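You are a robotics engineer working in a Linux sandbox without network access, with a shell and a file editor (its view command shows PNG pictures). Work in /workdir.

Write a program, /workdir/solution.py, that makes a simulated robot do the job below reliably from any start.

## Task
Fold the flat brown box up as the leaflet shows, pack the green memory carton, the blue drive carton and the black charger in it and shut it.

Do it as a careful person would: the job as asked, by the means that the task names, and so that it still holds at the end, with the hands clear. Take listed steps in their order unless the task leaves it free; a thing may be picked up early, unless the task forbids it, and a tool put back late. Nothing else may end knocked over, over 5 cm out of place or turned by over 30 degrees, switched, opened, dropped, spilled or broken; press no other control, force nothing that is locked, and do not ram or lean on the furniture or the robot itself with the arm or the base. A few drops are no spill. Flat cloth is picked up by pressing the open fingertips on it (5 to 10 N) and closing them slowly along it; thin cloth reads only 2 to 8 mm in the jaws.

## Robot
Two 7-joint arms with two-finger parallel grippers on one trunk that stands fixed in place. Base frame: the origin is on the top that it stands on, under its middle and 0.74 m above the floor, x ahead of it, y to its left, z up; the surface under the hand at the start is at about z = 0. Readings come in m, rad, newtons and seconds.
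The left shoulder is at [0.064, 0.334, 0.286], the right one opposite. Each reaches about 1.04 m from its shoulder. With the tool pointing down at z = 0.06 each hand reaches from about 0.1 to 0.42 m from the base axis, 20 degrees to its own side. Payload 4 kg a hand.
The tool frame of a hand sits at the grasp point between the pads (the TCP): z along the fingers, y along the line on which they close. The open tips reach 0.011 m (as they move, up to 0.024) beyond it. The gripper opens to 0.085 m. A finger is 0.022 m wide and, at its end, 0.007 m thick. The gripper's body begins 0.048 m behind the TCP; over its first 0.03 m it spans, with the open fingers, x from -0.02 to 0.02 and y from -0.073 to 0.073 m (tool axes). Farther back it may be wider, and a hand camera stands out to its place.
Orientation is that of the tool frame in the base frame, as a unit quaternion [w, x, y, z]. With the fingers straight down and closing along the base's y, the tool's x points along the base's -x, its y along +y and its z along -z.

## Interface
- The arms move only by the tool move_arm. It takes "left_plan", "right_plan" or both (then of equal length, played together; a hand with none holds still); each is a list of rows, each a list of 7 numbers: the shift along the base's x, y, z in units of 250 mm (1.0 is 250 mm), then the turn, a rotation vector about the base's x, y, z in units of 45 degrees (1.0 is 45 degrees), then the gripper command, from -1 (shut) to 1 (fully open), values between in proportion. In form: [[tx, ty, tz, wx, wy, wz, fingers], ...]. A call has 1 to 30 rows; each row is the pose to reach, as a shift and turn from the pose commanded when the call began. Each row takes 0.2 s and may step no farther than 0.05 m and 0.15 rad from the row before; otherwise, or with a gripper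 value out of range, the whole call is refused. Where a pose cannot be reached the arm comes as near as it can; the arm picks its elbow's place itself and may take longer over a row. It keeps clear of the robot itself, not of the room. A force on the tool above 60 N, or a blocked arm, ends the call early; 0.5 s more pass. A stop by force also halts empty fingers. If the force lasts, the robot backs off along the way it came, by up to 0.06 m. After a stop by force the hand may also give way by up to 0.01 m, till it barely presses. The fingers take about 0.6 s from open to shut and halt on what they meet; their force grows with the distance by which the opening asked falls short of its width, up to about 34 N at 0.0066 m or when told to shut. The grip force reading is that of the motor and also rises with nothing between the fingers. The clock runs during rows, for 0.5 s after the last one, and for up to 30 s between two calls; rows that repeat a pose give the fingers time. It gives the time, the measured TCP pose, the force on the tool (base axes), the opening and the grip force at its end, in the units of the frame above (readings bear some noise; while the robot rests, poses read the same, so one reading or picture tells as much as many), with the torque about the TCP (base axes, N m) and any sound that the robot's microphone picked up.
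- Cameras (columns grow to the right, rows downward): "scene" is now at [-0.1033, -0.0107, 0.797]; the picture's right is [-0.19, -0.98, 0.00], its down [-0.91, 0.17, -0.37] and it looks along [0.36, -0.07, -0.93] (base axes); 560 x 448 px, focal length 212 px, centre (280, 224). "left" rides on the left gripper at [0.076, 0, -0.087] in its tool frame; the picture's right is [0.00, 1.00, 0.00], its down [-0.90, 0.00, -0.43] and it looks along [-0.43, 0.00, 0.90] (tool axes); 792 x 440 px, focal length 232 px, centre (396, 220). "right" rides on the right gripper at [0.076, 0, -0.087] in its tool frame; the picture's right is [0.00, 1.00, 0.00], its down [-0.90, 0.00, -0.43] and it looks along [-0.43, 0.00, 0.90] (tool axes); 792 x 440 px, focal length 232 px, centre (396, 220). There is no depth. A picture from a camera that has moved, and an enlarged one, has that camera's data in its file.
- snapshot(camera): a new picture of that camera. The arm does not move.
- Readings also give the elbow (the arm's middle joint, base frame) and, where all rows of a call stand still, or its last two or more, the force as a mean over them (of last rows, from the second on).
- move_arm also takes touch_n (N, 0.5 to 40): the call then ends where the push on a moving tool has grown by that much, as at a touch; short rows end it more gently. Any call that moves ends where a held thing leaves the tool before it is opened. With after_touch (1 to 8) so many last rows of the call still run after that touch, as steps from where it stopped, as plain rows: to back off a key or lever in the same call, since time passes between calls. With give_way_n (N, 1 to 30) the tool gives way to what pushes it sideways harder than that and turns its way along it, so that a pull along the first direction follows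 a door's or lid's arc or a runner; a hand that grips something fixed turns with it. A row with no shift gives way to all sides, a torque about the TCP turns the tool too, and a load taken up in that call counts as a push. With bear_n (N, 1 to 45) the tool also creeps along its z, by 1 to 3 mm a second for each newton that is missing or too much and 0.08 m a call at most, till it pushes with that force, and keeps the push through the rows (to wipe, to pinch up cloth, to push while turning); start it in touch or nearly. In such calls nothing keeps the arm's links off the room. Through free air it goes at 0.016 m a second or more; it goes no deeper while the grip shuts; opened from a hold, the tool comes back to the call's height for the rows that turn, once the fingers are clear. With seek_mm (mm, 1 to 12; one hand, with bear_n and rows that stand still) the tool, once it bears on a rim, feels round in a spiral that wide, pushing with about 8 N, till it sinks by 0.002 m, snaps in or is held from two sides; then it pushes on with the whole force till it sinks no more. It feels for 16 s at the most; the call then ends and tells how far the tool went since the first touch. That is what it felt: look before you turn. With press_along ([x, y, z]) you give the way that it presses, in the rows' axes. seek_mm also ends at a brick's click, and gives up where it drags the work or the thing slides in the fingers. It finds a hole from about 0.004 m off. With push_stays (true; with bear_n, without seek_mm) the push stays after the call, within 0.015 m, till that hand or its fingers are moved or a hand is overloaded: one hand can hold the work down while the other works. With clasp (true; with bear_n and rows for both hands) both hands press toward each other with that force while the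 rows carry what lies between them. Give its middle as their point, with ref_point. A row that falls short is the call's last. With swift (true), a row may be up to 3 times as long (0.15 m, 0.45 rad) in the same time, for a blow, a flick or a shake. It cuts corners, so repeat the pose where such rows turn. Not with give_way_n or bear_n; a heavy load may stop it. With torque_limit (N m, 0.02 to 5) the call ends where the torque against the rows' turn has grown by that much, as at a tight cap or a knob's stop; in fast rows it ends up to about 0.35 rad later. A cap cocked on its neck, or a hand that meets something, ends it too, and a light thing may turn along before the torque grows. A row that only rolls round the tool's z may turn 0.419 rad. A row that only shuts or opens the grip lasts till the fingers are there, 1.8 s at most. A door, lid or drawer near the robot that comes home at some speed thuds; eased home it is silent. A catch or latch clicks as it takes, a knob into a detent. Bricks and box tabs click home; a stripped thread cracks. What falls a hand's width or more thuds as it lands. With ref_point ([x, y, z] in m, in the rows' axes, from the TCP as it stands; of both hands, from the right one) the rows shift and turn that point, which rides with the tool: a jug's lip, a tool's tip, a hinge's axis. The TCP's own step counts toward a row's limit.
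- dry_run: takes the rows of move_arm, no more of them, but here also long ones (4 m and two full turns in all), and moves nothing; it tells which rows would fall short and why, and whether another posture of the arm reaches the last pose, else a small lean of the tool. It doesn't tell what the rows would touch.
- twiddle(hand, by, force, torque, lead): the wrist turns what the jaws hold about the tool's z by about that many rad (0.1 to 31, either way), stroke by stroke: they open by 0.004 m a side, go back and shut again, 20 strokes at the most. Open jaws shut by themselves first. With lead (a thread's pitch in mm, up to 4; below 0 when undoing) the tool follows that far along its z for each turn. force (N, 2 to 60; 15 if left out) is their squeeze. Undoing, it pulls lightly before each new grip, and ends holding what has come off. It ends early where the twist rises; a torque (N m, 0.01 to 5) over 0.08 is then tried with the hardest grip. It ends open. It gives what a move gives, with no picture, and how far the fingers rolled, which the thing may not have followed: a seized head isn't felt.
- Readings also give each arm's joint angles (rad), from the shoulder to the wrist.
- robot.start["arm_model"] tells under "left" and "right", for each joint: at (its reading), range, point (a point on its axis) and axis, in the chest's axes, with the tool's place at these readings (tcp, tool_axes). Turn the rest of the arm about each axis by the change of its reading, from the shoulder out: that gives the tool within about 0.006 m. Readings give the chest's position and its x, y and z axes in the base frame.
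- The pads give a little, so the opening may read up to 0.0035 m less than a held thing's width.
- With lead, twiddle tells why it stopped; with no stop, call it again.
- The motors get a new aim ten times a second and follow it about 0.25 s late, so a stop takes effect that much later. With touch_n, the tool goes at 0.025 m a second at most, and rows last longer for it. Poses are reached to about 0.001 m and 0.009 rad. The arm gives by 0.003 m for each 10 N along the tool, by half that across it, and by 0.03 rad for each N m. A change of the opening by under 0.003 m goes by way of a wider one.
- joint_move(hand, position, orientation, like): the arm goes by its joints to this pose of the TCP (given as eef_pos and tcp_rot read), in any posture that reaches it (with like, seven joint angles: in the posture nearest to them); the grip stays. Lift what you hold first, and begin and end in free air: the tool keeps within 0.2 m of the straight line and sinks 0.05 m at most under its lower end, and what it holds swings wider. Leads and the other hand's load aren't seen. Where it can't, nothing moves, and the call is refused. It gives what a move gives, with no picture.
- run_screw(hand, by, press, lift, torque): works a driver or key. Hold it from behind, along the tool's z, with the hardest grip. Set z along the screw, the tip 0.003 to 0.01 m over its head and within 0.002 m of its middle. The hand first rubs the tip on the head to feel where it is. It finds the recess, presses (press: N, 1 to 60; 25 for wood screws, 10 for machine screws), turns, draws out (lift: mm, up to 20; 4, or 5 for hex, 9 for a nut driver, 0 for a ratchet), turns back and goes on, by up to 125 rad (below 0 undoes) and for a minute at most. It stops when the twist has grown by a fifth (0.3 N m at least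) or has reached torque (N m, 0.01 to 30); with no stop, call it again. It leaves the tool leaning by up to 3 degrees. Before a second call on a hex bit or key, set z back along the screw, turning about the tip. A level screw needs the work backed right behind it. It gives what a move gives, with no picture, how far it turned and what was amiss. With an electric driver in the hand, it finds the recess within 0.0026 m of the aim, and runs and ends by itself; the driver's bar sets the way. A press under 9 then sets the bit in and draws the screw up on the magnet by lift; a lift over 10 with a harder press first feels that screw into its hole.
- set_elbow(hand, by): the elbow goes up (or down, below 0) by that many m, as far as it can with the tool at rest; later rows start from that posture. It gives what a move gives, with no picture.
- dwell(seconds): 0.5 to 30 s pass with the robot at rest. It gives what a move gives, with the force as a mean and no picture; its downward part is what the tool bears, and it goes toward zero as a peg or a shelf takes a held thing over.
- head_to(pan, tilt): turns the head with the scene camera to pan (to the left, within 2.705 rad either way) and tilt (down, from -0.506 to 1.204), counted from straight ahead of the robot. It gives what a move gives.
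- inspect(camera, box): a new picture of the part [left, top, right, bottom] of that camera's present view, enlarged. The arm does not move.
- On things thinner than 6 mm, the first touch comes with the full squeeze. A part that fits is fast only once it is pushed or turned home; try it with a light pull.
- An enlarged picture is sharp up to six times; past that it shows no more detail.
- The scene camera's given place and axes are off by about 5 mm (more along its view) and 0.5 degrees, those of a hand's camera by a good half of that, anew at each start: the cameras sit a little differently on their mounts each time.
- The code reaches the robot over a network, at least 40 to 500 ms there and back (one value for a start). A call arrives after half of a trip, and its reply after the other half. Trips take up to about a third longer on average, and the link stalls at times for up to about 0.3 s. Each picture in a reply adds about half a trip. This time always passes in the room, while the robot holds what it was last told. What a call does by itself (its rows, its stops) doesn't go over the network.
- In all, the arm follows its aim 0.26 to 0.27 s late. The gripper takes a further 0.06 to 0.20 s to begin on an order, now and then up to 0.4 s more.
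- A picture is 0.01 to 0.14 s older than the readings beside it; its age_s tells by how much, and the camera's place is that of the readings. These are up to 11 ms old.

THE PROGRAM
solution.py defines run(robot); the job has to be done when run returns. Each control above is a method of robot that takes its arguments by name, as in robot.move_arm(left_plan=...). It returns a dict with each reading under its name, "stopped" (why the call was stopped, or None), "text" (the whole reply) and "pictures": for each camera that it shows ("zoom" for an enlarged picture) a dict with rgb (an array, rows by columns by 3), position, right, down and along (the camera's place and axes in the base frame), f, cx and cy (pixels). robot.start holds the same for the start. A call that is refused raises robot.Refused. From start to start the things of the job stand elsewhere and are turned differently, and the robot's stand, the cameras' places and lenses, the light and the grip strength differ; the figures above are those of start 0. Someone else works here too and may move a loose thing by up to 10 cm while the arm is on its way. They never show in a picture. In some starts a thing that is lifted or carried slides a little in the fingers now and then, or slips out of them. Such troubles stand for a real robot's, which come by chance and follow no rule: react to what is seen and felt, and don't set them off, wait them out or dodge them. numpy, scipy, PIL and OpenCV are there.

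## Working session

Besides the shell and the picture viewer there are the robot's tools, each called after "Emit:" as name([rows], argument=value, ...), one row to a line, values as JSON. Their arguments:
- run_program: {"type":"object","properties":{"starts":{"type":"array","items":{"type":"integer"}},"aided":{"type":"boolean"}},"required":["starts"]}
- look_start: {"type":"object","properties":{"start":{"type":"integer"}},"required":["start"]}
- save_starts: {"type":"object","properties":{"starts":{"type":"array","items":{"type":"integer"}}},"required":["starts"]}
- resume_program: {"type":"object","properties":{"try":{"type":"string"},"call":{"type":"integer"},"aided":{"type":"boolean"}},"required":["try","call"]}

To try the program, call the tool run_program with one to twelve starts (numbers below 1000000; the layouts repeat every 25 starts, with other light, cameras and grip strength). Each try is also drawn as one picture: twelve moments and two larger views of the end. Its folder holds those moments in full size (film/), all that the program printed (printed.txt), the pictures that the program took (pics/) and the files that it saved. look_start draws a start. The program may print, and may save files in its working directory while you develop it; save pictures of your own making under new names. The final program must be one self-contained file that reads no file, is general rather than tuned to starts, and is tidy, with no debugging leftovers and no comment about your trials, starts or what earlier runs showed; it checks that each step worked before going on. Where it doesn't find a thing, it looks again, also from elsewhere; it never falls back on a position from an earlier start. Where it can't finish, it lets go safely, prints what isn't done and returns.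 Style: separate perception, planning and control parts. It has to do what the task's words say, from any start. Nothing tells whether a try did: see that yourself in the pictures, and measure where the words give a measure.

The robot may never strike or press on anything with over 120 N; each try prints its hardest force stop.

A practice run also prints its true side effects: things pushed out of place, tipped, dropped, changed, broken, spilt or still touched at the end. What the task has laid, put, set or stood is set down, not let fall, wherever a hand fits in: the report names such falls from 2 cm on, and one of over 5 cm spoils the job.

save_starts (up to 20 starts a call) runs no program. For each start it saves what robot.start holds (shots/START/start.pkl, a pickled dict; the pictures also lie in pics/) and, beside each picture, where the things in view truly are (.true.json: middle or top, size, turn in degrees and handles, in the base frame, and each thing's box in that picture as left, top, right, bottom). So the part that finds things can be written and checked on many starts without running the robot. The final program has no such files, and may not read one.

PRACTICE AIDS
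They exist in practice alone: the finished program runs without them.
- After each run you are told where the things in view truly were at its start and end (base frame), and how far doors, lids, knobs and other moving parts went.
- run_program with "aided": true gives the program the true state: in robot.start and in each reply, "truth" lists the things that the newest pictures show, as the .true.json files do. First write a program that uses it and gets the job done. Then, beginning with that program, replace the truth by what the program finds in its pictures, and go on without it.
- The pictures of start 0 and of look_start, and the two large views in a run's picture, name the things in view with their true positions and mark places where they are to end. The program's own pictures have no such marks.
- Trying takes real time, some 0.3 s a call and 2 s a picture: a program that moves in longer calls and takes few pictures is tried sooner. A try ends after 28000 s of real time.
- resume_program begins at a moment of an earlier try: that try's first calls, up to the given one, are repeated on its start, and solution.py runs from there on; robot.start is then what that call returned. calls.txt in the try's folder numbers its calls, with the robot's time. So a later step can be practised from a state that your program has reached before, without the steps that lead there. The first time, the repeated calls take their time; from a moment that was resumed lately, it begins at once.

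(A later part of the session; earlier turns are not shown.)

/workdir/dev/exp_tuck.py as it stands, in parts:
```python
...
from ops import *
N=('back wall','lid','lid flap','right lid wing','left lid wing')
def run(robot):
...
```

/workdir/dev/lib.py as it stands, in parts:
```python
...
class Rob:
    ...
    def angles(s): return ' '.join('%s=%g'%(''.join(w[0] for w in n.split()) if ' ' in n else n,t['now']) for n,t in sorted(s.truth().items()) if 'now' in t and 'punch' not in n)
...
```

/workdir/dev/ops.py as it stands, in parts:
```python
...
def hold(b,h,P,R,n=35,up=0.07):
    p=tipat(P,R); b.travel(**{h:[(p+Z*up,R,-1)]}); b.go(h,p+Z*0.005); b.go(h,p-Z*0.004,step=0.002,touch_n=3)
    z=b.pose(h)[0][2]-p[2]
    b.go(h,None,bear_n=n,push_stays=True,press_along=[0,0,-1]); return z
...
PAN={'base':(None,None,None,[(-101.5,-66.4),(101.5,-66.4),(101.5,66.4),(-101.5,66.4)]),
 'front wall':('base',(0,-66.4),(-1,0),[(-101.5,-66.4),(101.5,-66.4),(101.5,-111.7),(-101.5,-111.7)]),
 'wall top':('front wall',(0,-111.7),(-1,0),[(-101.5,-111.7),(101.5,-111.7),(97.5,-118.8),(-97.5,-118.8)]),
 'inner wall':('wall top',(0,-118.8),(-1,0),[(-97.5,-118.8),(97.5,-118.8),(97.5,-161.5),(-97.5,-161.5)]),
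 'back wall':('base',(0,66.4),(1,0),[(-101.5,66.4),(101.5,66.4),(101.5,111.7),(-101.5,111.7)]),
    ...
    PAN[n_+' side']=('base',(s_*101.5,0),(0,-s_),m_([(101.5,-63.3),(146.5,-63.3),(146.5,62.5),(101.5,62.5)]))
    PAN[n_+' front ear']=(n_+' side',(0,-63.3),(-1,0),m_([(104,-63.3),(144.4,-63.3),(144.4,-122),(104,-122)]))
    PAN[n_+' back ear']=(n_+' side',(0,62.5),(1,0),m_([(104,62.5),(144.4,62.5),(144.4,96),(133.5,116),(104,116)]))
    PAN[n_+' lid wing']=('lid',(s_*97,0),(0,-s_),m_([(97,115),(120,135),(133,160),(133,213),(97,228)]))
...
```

View /tmp/v.png

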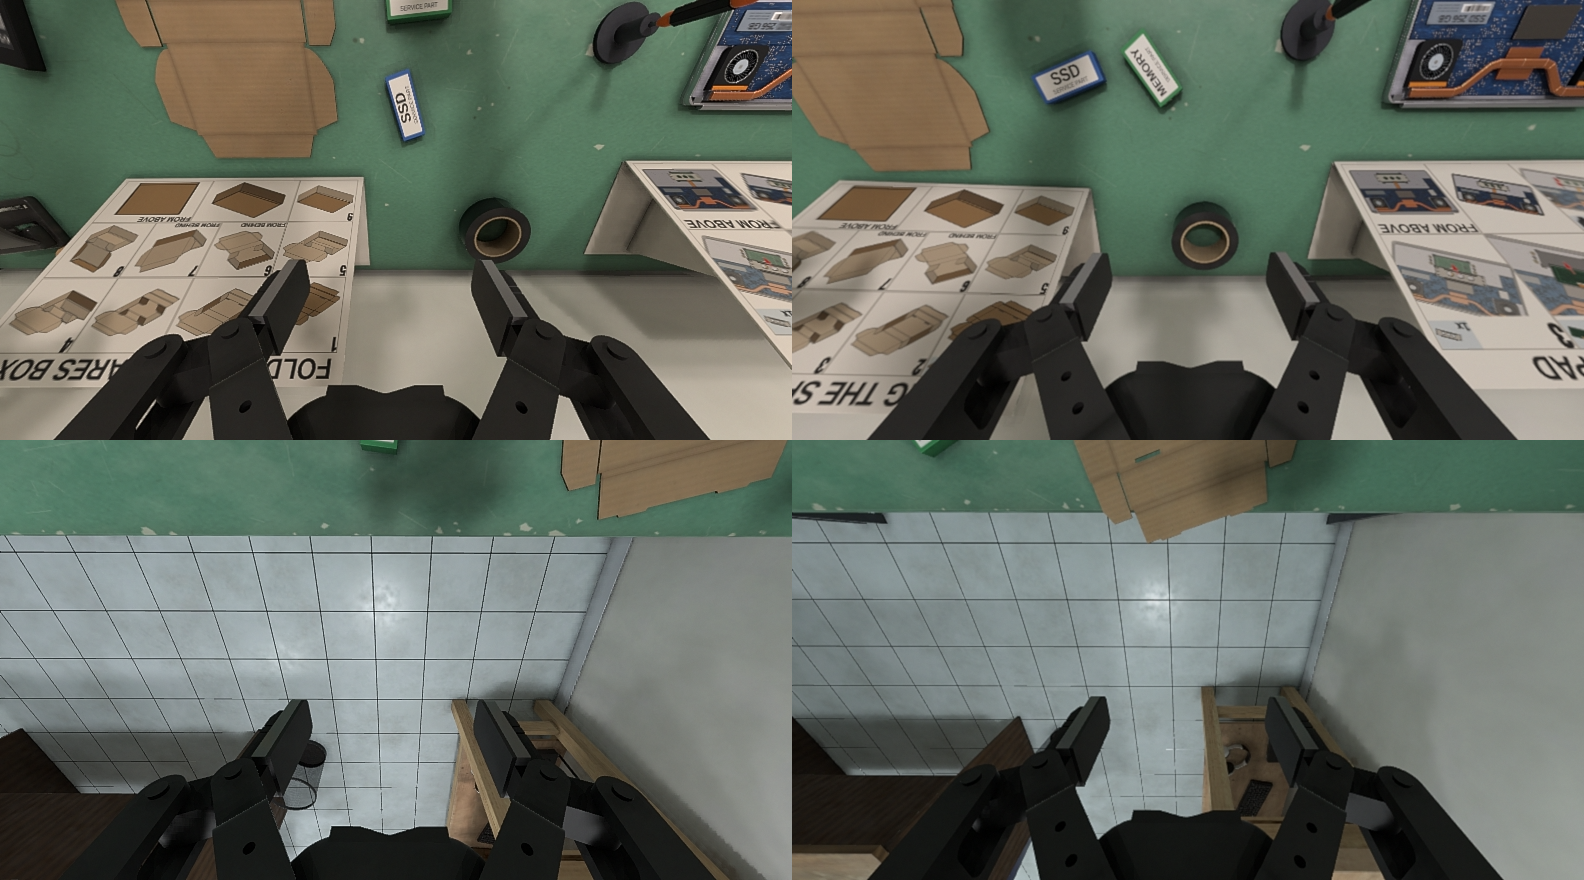

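```bash
mkdir -p /workdir/src /workdir/state && cd /workdir/src && cat > 1_geometry.py <<'E'
"""Fold the flat mailer box as the leaflet shows, pack the three items into it and shut it.

The file has five parts: geometry, perception, planning, control, and the job that ties them together.
Places in the room are in metres, places on the box in millimetres, and all angles in degrees.
"""
import itertools
import re
from dataclasses import dataclass, field, replace

import cv2
import numpy as np
from scipy.optimize import least_squares, minimize
from scipy.spatial.transform import Rotation

HANDS = ('left', 'right')
OTHER = {'left': 'right', 'right': 'left'}
SIDE = {'left': 1, 'right': -1}
AHEAD, LEFTWARD, UP = np.eye(3)


class Trouble(Exception):
    """A step did not go as it should."""


# ======================================================================================================
# Geometry: the hand, the box and the items
# ======================================================================================================

def sin(angle):
    return np.sin(np.radians(angle))


def cos(angle):
    return np.cos(np.radians(angle))


def wrap(angle):
    return (angle + 180) % 360 - 180


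def azimuth(vector):
    return np.degrees(np.arctan2(vector[1], vector[0]))


def heading(angle):
    return np.array([cos(angle), sin(angle), 0.0])


def turn(axis, angle):
    return Rotation.from_rotvec(np.radians(angle) * np.asarray(axis, float))


FULL_GAP = 0.0852
FINGER_HALF_WIDTH = 0.011
SHUT_TIP_HALF_THICKNESS = 0.0065
WRIST_BEHIND_TCP = 0.31


def tip_reach(gap):
    """How far the finger tips stand beyond the TCP at this opening."""
    return np.sqrt(0.0575 ** 2 - (0.037 - (FULL_GAP - gap) / 2) ** 2) - 0.033


def attitude(camera_toward, *leans):
    """Fingers down with the camera on the given side; each (direction, angle) then leans the wrist that way."""
    rot = turn(UP, azimuth(camera_toward)) * turn(AHEAD, 180)
    for direction, angle in leans:
        rot = turn(np.cross(UP, direction), angle) * rot
    return rot


@dataclass(frozen=True)
class Pose:
    """Place of the TCP, orientation of the tool and opening of the fingers."""
    pos: np.ndarray
    rot: Rotation
    gap: float = 0.0

    @property
    def along(self):
        return self.rot.apply(UP)

    @property
    def wrist(self):
        return self.pos - WRIST_BEHIND_TCP * self.along

    def shifted(self, by):
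        return replace(self, pos=self.pos + by)

    def raised(self, by):
        return self.shifted(by * UP)

    def at_least(self, height):
        return self.raised(max(height - self.pos[2], 0.0))

    def backed(self, by):
        return self.shifted(-by * self.along)

    def opened(self, gap):
        return replace(self, gap=gap)


def tips_on(point, rot, gap=0.0):
    """The pose whose tips are centred over the point, their lowest corner at its height."""
    axes = rot.as_matrix()
    droop = FINGER_HALF_WIDTH * abs(axes[2, 0]) + (SHUT_TIP_HALF_THICKNESS + gap / 2) * abs(axes[2, 1])
    return Pose(point - axes[:, 2] * tip_reach(gap) + droop * UP, rot, gap)


def tips_around(point, rot, gap):
    """The pose that has the point midway between its tips."""
    return Pose(point - rot.apply(UP) * tip_reach(gap), rot, gap)


@dataclass(frozen=True)
class Place:
    """Where a thing lies on the bench. On the box, x runs to its right and y from its front to its lid."""
    x: float
    y: float
    yaw: float

    def axis(self, x, y):
        return x * heading(self.yaw) + y * heading(self.yaw + 90)

    def point(self, x, y, z=0.0):
        return np.array([self.x, self.y, z / 1000]) + self.axis(x, y) / 1000

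    def to_room(self, points):
        return turn(UP, self.yaw).apply(np.asarray(points, float) / 1000) + self.point(0, 0)

    def to_own(self, points):
        return turn(UP, -self.yaw).apply(points - self.point(0, 0)) * 1000

    def strays(self, other):
        """Distance in millimetres and turn in degrees from another place."""
        return 1000 * np.hypot(self.x - other.x, self.y - other.y), abs(wrap(self.yaw - other.yaw))


CARD = 3.0
SIDE_CREASE, WALL_CREASE, LID_CREASE, FLAP_CREASE, WING_CREASE = 101.5, 66.4, 111.7, 234.7, 97.0
EAR_CREASE = {-1: -63.3, 1: 62.5}
SIDE_LENGTH, WING_LENGTH, FLAP_LENGTH = 45.0, 36.0, 36.3
RIM_MIDDLE, RIM_HEIGHT = -63.0, 48.3
BLANK_MIDDLE = 53.0


@dataclass(frozen=True)
class Panel:
    """A convex piece of the flat blank, hinged to its parent along a crease through a point."""
    parent: str
    crease: tuple
    axis: tuple
    outline: tuple


def side_name(side, part):
    return ('left ' if side < 0 else 'right ') + part


def ear_name(side, end):
    return side_name(side, 'front ear' if end < 0 else 'back ear')


def blank_panels():
    def strip(near, near_width, far, far_width):
        return (-near_width, near), (near_width, near), (far_width, far), (-far_width, far)

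    panels = {
        'base': Panel('', (0, 0), (1, 0), strip(-WALL_CREASE, SIDE_CREASE, WALL_CREASE, SIDE_CREASE)),
        'front wall': Panel('base', (0, -WALL_CREASE), (-1, 0), strip(-WALL_CREASE, 101.5, -111.7, 101.5)),
        'wall top': Panel('front wall', (0, -111.7), (-1, 0), strip(-111.7, 97.5, -118.8, 97.5)),
        'inner wall': Panel('wall top', (0, -118.8), (-1, 0), strip(-118.8, 97.5, -161.5, 97.5)),
        'back wall': Panel('base', (0, WALL_CREASE), (1, 0), strip(WALL_CREASE, 101.5, LID_CREASE, 101.5)),
        'lid': Panel('back wall', (0, LID_CREASE), (1, 0), strip(LID_CREASE, 97, FLAP_CREASE, 97)),
        'lid flap': Panel('lid', (0, FLAP_CREASE), (1, 0), strip(FLAP_CREASE, 89.5, 271, 80.5)),
    }
    for side in (-1, 1):
        def mirrored(*corners):
            return tuple((side * x, y) for x, y in corners)

        wall = side_name(side, 'side')
        panels[wall] = Panel('base', (side * SIDE_CREASE, 0), (0, -side),
                             mirrored((101.5, -63.3), (146.5, -63.3), (146.5, 62.5), (101.5, 62.5)))
        panels[ear_name(side, -1)] = Panel(wall, (0, EAR_CREASE[-1]), (-1, 0), mirrored(
            (104, -63.3), (144.4, -63.3), (144.4, -102), (133.5, -122), (104, -122)))
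        panels[ear_name(side, 1)] = Panel(wall, (0, EAR_CREASE[1]), (1, 0), mirrored(
            (104, 62.5), (144.4, 62.5), (144.4, 96), (133.5, 116), (104, 116)))
        panels[side_name(side, 'lid wing')] = Panel('lid', (side * WING_CREASE, 0), (0, -side), mirrored(
            (97, 115), (120, 135), (133, 160), (133, 213), (97, 228)))
    return panels


PANELS = blank_panels()


@dataclass(frozen=True)
class Box:
    """The box's place and fold angles. When tipped, its back wall lies on the bench and the tray stands up."""
    place: Place
    angles: dict = field(default_factory=dict)
    tipped: bool = False

    def angle(self, name):
        return self.angles.get(name, 0.0)

    def folded(self, angles):
        return replace(self, angles={**self.angles, **angles})

    def slabs(self):
        """For each panel, the corners of its two faces in the room, as an array [face, corner, xyz]."""
        def hinge(panel, angle):
            matrix = turn((*panel.axis, 0), angle).as_matrix()
            pivot = np.array([*panel.crease, CARD / 2])
            return matrix, pivot - matrix @ pivot

        frames = {'': hinge(PANELS['back wall'], -self.angle('back wall') if self.tipped else 0)}
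        to_room, origin = turn(UP, self.place.yaw).as_matrix() / 1000, self.place.point(0, 0)
        slabs = {}
        for name, panel in PANELS.items():
            (outer, outer_shift), (own, own_shift) = frames[panel.parent], hinge(panel, self.angle(name))
            matrix, shift = frames[name] = outer @ own, outer @ own_shift + outer_shift
            corners = np.array([[(x, y, z) for x, y in panel.outline] for z in (0, CARD)])
            slabs[name] = (corners @ matrix.T + shift) @ to_room.T + origin
        return slabs

    def outline_points(self):
        """Points along the edges of all panels."""
        rims = [slab[1] for slab in self.slabs().values()]
        return np.concatenate([np.linspace(rim, np.roll(rim, 1, 0), 9).reshape(-1, 3) for rim in rims])


def places_between(start, goal, swing=None, pitch=5.0):
    """Places that take the blank from start to goal, turning it about its middle."""
    swing = wrap(goal.yaw - start.yaw) if swing is None else swing
    first, last = start.point(0, BLANK_MIDDLE), goal.point(0, BLANK_MIDDLE)
    count = int(max(abs(swing) / pitch, np.linalg.norm(last - first) / 0.012)) + 2
    places = []
    for share in np.linspace(0, 1, count):
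        yaw = start.yaw + share * swing
        base = first + share * (last - first) - heading(yaw + 90) * BLANK_MIDDLE / 1000
        places.append(Place(base[0], base[1], yaw))
    return places


@dataclass(frozen=True)
class Item:
    """A thing to pack: its size in millimetres (its length runs along its own y) and its slot in the box."""
    name: str
    width: float
    length: float
    height: float
    slot: float

    def corners(self, place, z, margin=0.0):
        x, y = self.width / 2 + margin, self.length / 2 + margin
        return place.to_room([(-x, -y, z), (x, -y, z), (x, y, z), (-x, y, z)])


MEMORY = Item('green memory carton', 40, 84, 18, -54)
DRIVE = Item('blue drive carton', 36, 92, 18, 0)
CHARGER = Item('black charger', 42, 90, 24, 54)
ITEMS = (MEMORY, DRIVE, CHARGER)
SLOT_Y = 2.0
E
cat > 3_planning.py <<'E'


# ======================================================================================================
# Planning: hand poses for each move, chosen for reach and clearance
# ======================================================================================================

SIDES_STATION = Place(0.237, 0.0, 90)
TURNING_STATION = Place(0.15, 0.0, -90)
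FRONT_STATION = Place(0.237, -0.04, 0)
LID_STATION = Place(0.25, -0.12, 0)
WORK_STRIP = (-0.345, 0.275)

SHOULDERS = {hand: np.array([0.06, SIDE[hand] * 0.33, 0.286]) for hand in HANDS}
LEAST_WRIST_DISTANCE = 0.245
MOST_ROLL = 166
ROBOT_BALLS = np.array([(0, 0, z, 0.052) for z in (0.0, 0.04)]
                       + [(x, 0, z, 0.032) for x in (0.02, 0.048) for z in (0.05, 0.08)]
                       + [(0, 0, z, 0.035) for z in np.arange(0.1, 0.5, 0.04)]
                       + [(0.06, y, z, 0.05) for y in (-0.333, 0.333) for z in np.arange(0, 0.33, 0.04)])
FINGER_BALLS = 6


def rest_pose(hand):
    """Out of the other hand's way, with the camera over the work."""
    return Pose(np.array([0.31, SIDE[hand] * 0.25, 0.24]), attitude(AHEAD), 0.0)


def survey_poses(hand):
    """Viewpoints over the hand's own half of the bench."""
    side = SIDE[hand]
    return [Pose(np.array([x, side * y, z]), attitude(heading(side * camera)), 0.0)
            for x, y, z, camera in ((0.20, 0.15, 0.25, -90), (0.14, 0.20, 0.26, -150), (0.26, 0.42, 0.24, 60))]


def hand_balls(poses):
    """The hand, its camera and the wrist as balls (x, y, z, radius) at each of the poses."""
    placed = []
    for pose in poses:
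        half = 500 * pose.gap
        pairs = ((half + 3, 13, 12), (half + 4, -4, 13), (0.8 * half + 16, -27, 22), (40 + half / 6, -56, 26))
        balls = [(0, sign * y, z, radius) for y, z, radius in pairs for sign in (1, -1)]
        balls += [(0, 0, -75, 40), (0, 0, -110, 42), (-32, 0, -103, 29), (55, 0, -102, 26), (80, 0, -102, 25),
                  (52, 18, -152, 34), (52, -18, -152, 34)] + [(0, 0, -z, 47) for z in (160, 205, 250, 295, 335)]
        balls = np.array(balls) / 1000
        balls[:, :3] = pose.rot.apply(balls[:, :3]) + pose.pos
        placed.append(balls)
    return np.concatenate(placed)


def card_balls(box):
    """The edges of the card that stand up from the bench, as balls."""
    points = box.outline_points()
    points = points[points[:, 2] > 0.012]
    return np.column_stack([points, np.zeros(len(points))])


def clearance(balls, others):
    if not len(others):
        return 1.0
    distances = np.linalg.norm(balls[:, None, :3] - others[None, :, :3], axis=2)
    return (distances - balls[:, None, 3] - others[None, :, 3]).min()


def split_attitude(rot):
    """The camera's azimuth and the lean (a rotation vector) that make up a tool orientation."""
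    along = rot.apply(UP)
    axis = np.cross(along, UP)
    size = np.linalg.norm(axis)
    lean = axis / size * np.arctan2(size, -along[2]) if size > 1e-9 else np.zeros(3)
    return azimuth((Rotation.from_rotvec(-lean) * rot).apply(AHEAD)), lean


def outward(hand, pose):
    """The camera's azimuth at which the last joint is in the middle of its range."""
    return azimuth(pose.wrist - SHOULDERS[hand])


def leeway(hand, poses, obstacles=()):
    """The least room, in metres, that the arm has to its limits, the robot and the obstacles at these poses."""
    reach = min(np.linalg.norm(pose.wrist - SHOULDERS[hand]) for pose in poses) - LEAST_WRIST_DISTANCE
    rolls = [wrap(split_attitude(pose.rot)[0] - outward(hand, pose)) for pose in poses]
    roll = (MOST_ROLL - np.abs(np.degrees(np.unwrap(np.radians(rolls)))).max()) / 1000
    balls = hand_balls(poses)
    body = balls.reshape(len(poses), -1, 4)[:, FINGER_BALLS:]
    return min(reach, roll, (body[..., 2] - body[..., 3]).min(), clearance(balls, ROBOT_BALLS),
               clearance(balls, obstacles))


def best_choice(options, what, enough=0.022):
    """Of (leeway, cost, choice) options, the cheapest choice that has enough room, or else the roomiest."""
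    room, _, choice = max(options, key=lambda option: min(option[0], enough) - option[1])
    if room < -0.004:
        raise Trouble(f'no way to reach {what}')
    return choice


def straight_path(start, targets, step, swing):
    """Poses along straight lines through the targets, at most a step and a swing apart."""
    path = []
    for target in targets:
        change = (target.rot * start.rot.inv()).as_rotvec()
        shift = target.pos - start.pos
        count = int(max(np.linalg.norm(shift) / step, np.degrees(np.linalg.norm(change)) / swing)) + 1
        path += [Pose(start.pos + shift * share, Rotation.from_rotvec(change * share) * start.rot, target.gap)
                 for share in np.linspace(0, 1, count + 1)[1:]]
        start = target
    return path


def travel_path(hand, start, last_joint, targets):
    """Like straight_path, but the tool rolls the way round that keeps the last joint within its range."""
    camera, lean = split_attitude(start.rot)
    near = outward(hand, start) - SIDE[hand] * np.degrees(last_joint)
    camera = near + wrap(camera - near)
    path = []
    for target in targets:
        next_camera, next_lean = split_attitude(target.rot)
        next_camera = outward(hand, target) + wrap(next_camera - outward(hand, target))
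        shift, roll, tilt = target.pos - start.pos, next_camera - camera, next_lean - lean
        count = int(max(np.linalg.norm(shift) / 0.045, np.hypot(roll, np.degrees(np.linalg.norm(tilt))) / 7)) + 1
        for share in np.linspace(0, 1, count + 1)[1:]:
            rot = Rotation.from_rotvec(lean + tilt * share) * attitude(heading(camera + roll * share))
            path.append(Pose(start.pos + shift * share, rot, target.gap))
        start, camera, lean = target, next_camera, next_lean
    return path


def plan_hold(hand, points, obstacles):
    """A pose that presses the shut fingers on one of the points, clear of the obstacles."""
    options = []
    for (rank, point), camera, ahead, aside in itertools.product(
            enumerate(points), (0, -90, 90), (0, 10, 20, 30), (-20, -10, 0, 10, 20)):
        pose = tips_on(point, attitude(heading(camera), (AHEAD, ahead), (LEFTWARD, aside)))
        cost = 0.0002 * np.hypot(ahead, aside) + 0.001 * rank
        options.append((leeway(hand, [pose, pose.raised(0.07)], obstacles), cost, pose))
    return best_choice(options, 'a place to hold the box')


@dataclass(frozen=True)
class Pusher:
    """Shut fingers that work with their narrow side, in the upright plane across a crease.

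    The wrist leans along the crease by lean; the camera is on the outer (1) or the inner (-1) side.
    """
    crease: np.ndarray
    out: np.ndarray
    lean: float = 0.0
    camera: int = 1

    def at(self, out, up, tilt=0.0):
        """The pose whose inner bottom corner is that far out from the crease and up from the bench."""
        along = np.cross(UP, self.out)
        rot = attitude(self.out * self.camera, (self.out, tilt), (along, self.lean))
        corner = self.crease + self.out * out / 1000 + UP * (up / 1000 + SHUT_TIP_HALF_THICKNESS * abs(sin(self.lean)))
        return Pose(corner - rot.apply([-FINGER_HALF_WIDTH * self.camera, 0, tip_reach(0)]), rot)

    def wedging(self, angle, radius):
        """On the arc on which the panel's edge rides up by friction."""
        return self.at(radius * cos(angle), radius * sin(angle) - 0.5)

    def behind(self, angle, radius, pivot_height=CARD / 2, tilt=0.0):
        """Against the outer face of the panel when it is folded to this angle."""
        return self.at(radius * cos(angle) + CARD / 2 * sin(angle),
                       radius * sin(angle) - CARD / 2 * cos(angle) + pivot_height, tilt)

    def sweep(self, length):
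        return [self.at(length + 8, 70), self.at(length + 8, 0), self.behind(80, length - 10),
                self.behind(145, length - 10)]


def plan_side_fold(place, side):
    """The hand and pusher that fold a side wall, and the other hand's hold."""
    out = place.axis(side, 0)
    hand = 'left' if out[1] > 0 else 'right'
    options = []
    for y, lean in itertools.product((0, -20, 20), range(-32, 33, 4)):
        pusher = Pusher(place.point(side * SIDE_CREASE, y), out, lean)
        options.append((leeway(hand, pusher.sweep(SIDE_LENGTH)), 0.0003 * abs(lean) + 0.0002 * abs(y), (y, pusher)))
    y, pusher = best_choice(options, 'a side wall')
    points = [place.point(-side * x, y, CARD) for x in (55, 40, 25)]
    return hand, pusher, plan_hold(OTHER[hand], points, hand_balls(pusher.sweep(SIDE_LENGTH)))


def ear_poses(box, side, end, top, leans):
    """A function from the ear's angle (and the tips' height) to the pose that pushes it there."""
    place, low, radius = box.place, 9, 40
    wall_x = SIDE_CREASE + (low + 6) / np.tan(np.radians(box.angle(side_name(side, 'side'))))

    def at(angle, height=low):
        share = np.clip(angle / top, 0, 1)
        rot = attitude(place.axis(side * cos(26 * share), -end * sin(26 * share)),
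                       (place.axis(-side, 0), leans[0] + (14 - leans[0]) * share), (AHEAD, leans[1]))
        along, normal = place.axis(-side * sin(angle), end * cos(angle)), place.axis(side * cos(angle), end * sin(angle))
        axes = rot.as_matrix()
        stand_off = CARD / 2 + 11 * abs(normal @ axes[:, 0]) + 9 * abs(normal @ axes[:, 1])
        crease = place.point(side * wall_x, EAR_CREASE[end], height)
        return tips_on(crease + (along * radius + normal * stand_off) / 1000, rot)

    return at


def plan_ear_fold(box, side, end, top):
    """The hand and pose function that fold an ear in, and the other hand's hold."""
    def sweep(at):
        return [at(-35, 75), at(-35), at(40), at(90), at(top), at(60, 70)]

    hand = 'left' if box.place.axis(side, 0)[1] > 0 else 'right'
    options = []
    for leans in itertools.product((0, 5, 10, 15), repeat=2):
        at = ear_poses(box, side, end, top, leans)
        options.append((leeway(hand, sweep(at)), 0.0004 * leans[0] + 0.0006 * leans[1], at))
    at = best_choice(options, 'an ear', enough=0.015)
    points = [box.place.point(-side * x, -end * y, CARD) for x, y in ((55, 20), (40, 20), (55, 0), (40, 0))]
    return hand, at, plan_hold(OTHER[hand], points, hand_balls(sweep(at)))


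def plan_clasp(places):
    """For each hand, a function from a place of the flat blank and a stand-off to the pose at its edge."""
    def edge_poses(hand, y, half_width, lean, camera):
        side = SIDE[hand] * np.sign(places[0].axis(1, 0)[1])
        return lambda place, off: Pusher(place.point(0, y), place.axis(side, 0), lean, camera).at(half_width + off, 0.6)

    options = []
    ends = (places[0], places[len(places) // 2], places[-1])
    for y, half_width in ((0, 146.5), (-40, 146.5), (40, 146.5), (-85, 144.4), (80, 144.4), (186, 133)):
        rooms, cost, edges = [], 0.0, {}
        for hand in HANDS:
            tries = []
            for lean, camera in itertools.product(range(-24, 25, 4), (1, -1)):
                edge = edge_poses(hand, y, half_width, lean, camera)
                poses = [edge(places[0], 12)] + [edge(place, 0) for place in ends] + [edge(places[-1], 12)]
                far = max(pose.pos[0] for pose in poses) - 0.33
                tries.append((leeway(hand, poses), 0.0004 * abs(lean) + 0.003 * (camera < 0) + 0.2 * max(far, 0), edge))
            room, price, edges[hand] = max(tries, key=lambda option: min(option[0], 0.022) - option[1])
            rooms.append(room)
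            cost += price
        options.append((min(rooms), cost, edges))
    return best_choice(options, 'the edges of the blank')


def plan_carry(box, side, places):
    """The hand and poses that slide the box through the places by a pinch on a standing side wall."""
    grip_x = SIDE_CREASE + 22 / np.tan(np.radians(box.angle(side_name(side, 'side'))))
    options = []
    for hand, camera, y, lean in itertools.product(HANDS, (1, -1), (0, -25, 25), range(-24, 25, 8)):
        def pinch(place):
            rot = attitude(place.axis(0, camera), (place.axis(0, 1), lean))
            return tips_around(place.point(side * grip_x, y, 22), rot, 0.0)

        path = [pinch(place) for place in places]
        probes = [path[0].opened(0.04)] + path[::3] + [path[-1].opened(0.04)]
        across = max(-SIDE[hand] * pose.pos[1] for pose in path)
        options.append((leeway(hand, probes), 0.0002 * abs(lean) + 0.0001 * abs(y) + 0.03 * across, (hand, path)))
    return best_choice(options, 'a wall to carry the box by')


FRONT_LEAN = 17


def front_jaws(place, y, z, tilt, gap):
    """Jaws that close across the front wall, their middle at (y, z), the wrist tilted toward the front."""
    rot = attitude(place.axis(1, 0), (place.axis(0, -1), tilt), (place.axis(1, 0), FRONT_LEAN))
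    return tips_around(place.point(0, y, z), rot, gap)


def outer_pad(place, y, z, tilt, gap):
    """The same jaws, placed by the tip of the pad that is outside the box."""
    return front_jaws(place, y + 500 * gap * cos(tilt), z + 500 * gap * sin(tilt), tilt, gap)


def tray_pinch(place, tipped_by, gap):
    """A pinch on the right side wall, with the tray tipped up about the back crease."""
    rot = attitude(place.axis(0, -1), (place.axis(0, -1), 55))
    flat = tips_around(place.point(SIDE_CREASE, 5, 26), rot, 0.0)
    crease, tipping = place.point(0, WALL_CREASE, CARD / 2), turn(place.axis(-1, 0), tipped_by)
    return Pose(crease + tipping.apply(flat.pos - crease), tipping * rot, gap)


@dataclass(frozen=True)
class Grasp:
    """How a hand holds an item across its width: the camera's end of it, and two leans of the wrist."""
    item: Item
    camera: int
    lean: float
    side_lean: float = 0.0

    def pose(self, place, floor=0.0, play=0.0):
        """With the item at the place and the fingers open by play beyond its width."""
        rot = attitude(place.axis(0, self.camera), (place.axis(0, 1), self.lean), (place.axis(1, 0), self.side_lean))
        holding = tips_on(place.point(0, 0, floor + self.item.height - 12), rot, self.item.width / 1000)
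        upright_shift = rot.apply(UP) * -0.006
        return holding.shifted(upright_shift - upright_shift[2] * UP).opened((self.item.width + play) / 1000)


def item_balls(item, place):
    ends = item.length / 2 - item.width / 2
    centres = place.to_room([(0, y, item.height - item.width / 2) for y in (-ends, 0, ends)])
    return np.column_stack([centres, np.full(3, item.width / 2000)])


def grasp_options(hand, item, place, obstacles, leans):
    """(leeway, cost, grasp) for the ways in which the hand could take the item from above."""
    options = []
    for camera, lean, side_lean in itertools.product((1, -1), leans, (0, -7, 7)):
        grasp = Grasp(item, camera, lean, side_lean)
        pose = grasp.pose(place, play=22)
        cost = 0.0002 * abs(lean) + 0.001 * abs(side_lean) + 0.0001 * max(camera * lean, 0)
        options.append((leeway(hand, [pose, pose.raised(0.05)], obstacles), cost, grasp))
    return sorted(options, key=lambda option: option[1] - min(option[0], 0.022))


def plan_transfer(item, place, goals, obstacles, goal_obstacles, most_lean, floor=0.0):
    """The hand, grasp and goal (of (cost, place) goals, either way round) with which to move an item."""
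    options = []
    for hand in HANDS:
        across = -SIDE[hand] * place.y
        if across > 0.2:
            continue
        for room, cost, grasp in grasp_options(hand, item, place, obstacles, range(-most_lean, most_lean + 1, 4))[:8]:
            for (goal_cost, goal), flip in itertools.product(goals[hand], (0, 180)):
                goal = replace(goal, yaw=goal.yaw + flip)
                pose = replace(grasp, side_lean=0).pose(goal, floor, play=8)
                goal_room = leeway(hand, [pose, pose.raised(0.05)], goal_obstacles)
                options.append((min(room, goal_room), cost + goal_cost + 0.02 * across, (hand, grasp, goal)))
    if not options:
        raise Trouble(f'no free place for the {item.name}')
    return best_choice(options, f'the {item.name}')


def parking_places(bench, item, place, hand):
    """The best few (cost, place) at which the item would lie free, outside the work strip, on the hand's side."""
    edge = abs(WORK_STRIP[hand == 'left']) + item.width / 2000 + 0.012
    found = []
    for x, y in itertools.product(np.arange(0.27, 0.40, 0.01), np.arange(edge, edge + 0.22, 0.01)):
        goal = Place(x, SIDE[hand] * y, -90)
        if bench.is_bare(goal, item.width / 2 + 24, item.length / 2 + 6):
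            way = np.linspace(place.point(0, 0), goal.point(0, 0), 12)
            squeeze = max(0.075 - bench.room_at(way[4:]).min(), 0)
            found.append((0.05 * (y - edge) + 0.04 * abs(x - 0.30) + 0.3 * squeeze, goal))
    return sorted(found, key=lambda option: option[0])[:4]


def is_in_the_way(item, place, box):
    """Whether the item lies where the box or the hands need room, or where no upright hand could take it."""
    corners = item.corners(place, 0)
    if corners[:, 1].max() > WORK_STRIP[0] and corners[:, 1].min() < WORK_STRIP[1]:
        return True
    if np.linalg.norm(box.outline_points()[:, None, :2] - corners[None, :, :2], axis=2).min() < 0.04:
        return True
    hand = 'left' if place.y > 0 else 'right'
    room, _, grasp = grasp_options(hand, item, place, (), range(-16, 17, 4))[0]
    return room < 0.01 or grasp.side_lean != 0
E
cat > 4_control.py <<'E'


# ======================================================================================================
# Control: moving the arms and taking pictures
# ======================================================================================================

class Arms:
    """Runs paths of poses on the robot and keeps track of the pose that each hand was last told."""

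    def __init__(self, robot):
        self.robot = robot
        self.reading = robot.start
        self.sounds = []
        self.aim = {hand: self.measured(hand) for hand in HANDS}

    def call(self, control, **arguments):
        try:
            self.reading = getattr(self.robot, control)(**arguments)
        except self.robot.Refused as refusal:
            raise Trouble(f'{control} was refused: {refusal}') from refusal
        self.sounds += re.findall(r'\w+', str(self.reading.get('heard') or ''))
        return self.reading

    def measured(self, hand):
        w, x, y, z = self.reading[f'{hand}_tcp_rot']
        return Pose(np.array(self.reading[f'{hand}_eef_pos']), Rotation.from_quat([x, y, z, w]), self.gap(hand))

    def gap(self, hand):
        return self.reading[f'{hand}_finger_gap']

    def force(self, hand):
        return np.array(self.reading[f'{hand}_ft_force'])

    def wait(self, seconds):
        self.call('dwell', seconds=seconds)

    def steady_force(self, hand):
        self.wait(0.6)
        return self.force(hand)

    def take_bearings(self, hand):
        """Count further moves from where the hand really is."""
        self.aim[hand] = self.measured(hand).opened(self.aim[hand].gap)

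    def rows(self, hand, path):
        start = self.aim[hand]
        return [[*map(float, (pose.pos - start.pos) / 0.25),
                 *map(float, (pose.rot * start.rot.inv()).as_rotvec() / (np.pi / 4)),
                 float(np.clip(2 * pose.gap / FULL_GAP - 1, -1, 1))] for pose in path]

    def play(self, paths, **options):
        """Run one path a hand, together. Returns whether a touch, if one was asked for, ended them early."""
        length = max(map(len, paths.values()))
        paths = {hand: path + path[-1:] * (length - len(path)) for hand, path in paths.items()}
        done, restarts = 0, 0
        while done < length:
            part = {hand: path[done:done + 30] for hand, path in paths.items()}
            plans = {f'{hand}_plan': self.rows(hand, path) for hand, path in part.items()}
            stopped = self.call('move_arm', **plans, **options)['stopped']
            for hand, path in part.items():
                self.aim[hand] = path[-1]
                if stopped or 'bear_n' in options:
                    self.take_bearings(hand)
            if not stopped:
                done += 30
            elif 'left the tool' in stopped and restarts < 8:
                row = re.search(r'row (\d+)', stopped)
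                done += max(int(row.group(1)) - 1, 0) if row else 0
                paths = {hand: path[:done] + straight_path(self.aim[hand], path[done:done + 1], 0.045, 8)
                         + path[done + 1:] for hand, path in paths.items()}
                length = max(map(len, paths.values()))
                paths = {hand: path + path[-1:] * (length - len(path)) for hand, path in paths.items()}
                restarts += 1
            elif 'touch_n' in options:
                return True
            else:
                raise Trouble(f'a move was stopped: {stopped}')
        return False

    def move(self, hand, *targets, step=0.045, swing=8, **options):
        """Go through the targets along straight lines."""
        return self.play({hand: straight_path(self.aim[hand], targets, step, swing)}, **options)

    def travel(self, **targets):
        """Take each named hand through its list of targets in free air, and check that it got there."""
        self.play({hand: travel_path(hand, self.aim[hand], self.reading[f'{hand}_joint angles'][6], poses)
                   for hand, poses in targets.items()})
        for hand, poses in targets.items():
            self.take_bearings(hand)
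            reached = self.aim[hand]
            off, turned = np.linalg.norm(reached.pos - poses[-1].pos), (reached.rot * poses[-1].rot.inv()).magnitude()
            if off > 0.02 or turned > 0.12:
                raise Trouble(f'the {hand} hand did not get to its place')

    def come_over(self, hand, pose, height):
        """Cross to the pose at a safe height and come down to it."""
        self.travel(**{hand: [self.aim[hand].at_least(height), pose.at_least(height), pose]})

    def grip(self, hand, gap):
        self.move(hand, self.aim[hand].opened(gap))

    def lift(self, hand, by):
        self.move(hand, self.aim[hand].raised(by))
        self.take_bearings(hand)

    def go_to_rest(self, height):
        """Take the hands up to the height, then to their rest poses."""
        away = [hand for hand in HANDS if np.linalg.norm(self.aim[hand].pos - rest_pose(hand).pos) > 0.005]
        if away:
            self.travel(**{hand: [self.aim[hand].at_least(height), rest_pose(hand)] for hand in away})

    def press(self, hand, pose, force, height):
        """Press the shut fingers down at the pose and keep the push while the other hand works."""
        self.come_over(hand, pose.raised(0.012), height)
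        touched = self.move(hand, pose.raised(-0.006), step=0.003, touch_n=4)
        if not touched or self.aim[hand].pos[2] > pose.pos[2] + 0.007:
            raise Trouble(f'the {hand} hand did not find the card where it meant to hold it')
        self.move(hand, self.aim[hand], bear_n=force, push_stays=True, press_along=[0, 0, -1])

    def picture(self, camera, window=None):
        if window is None:
            return self.call('snapshot', camera=camera)['pictures'][camera]
        return self.call('inspect', camera=camera, box=window)['pictures']['zoom']
E
```

```text
(no output)
```

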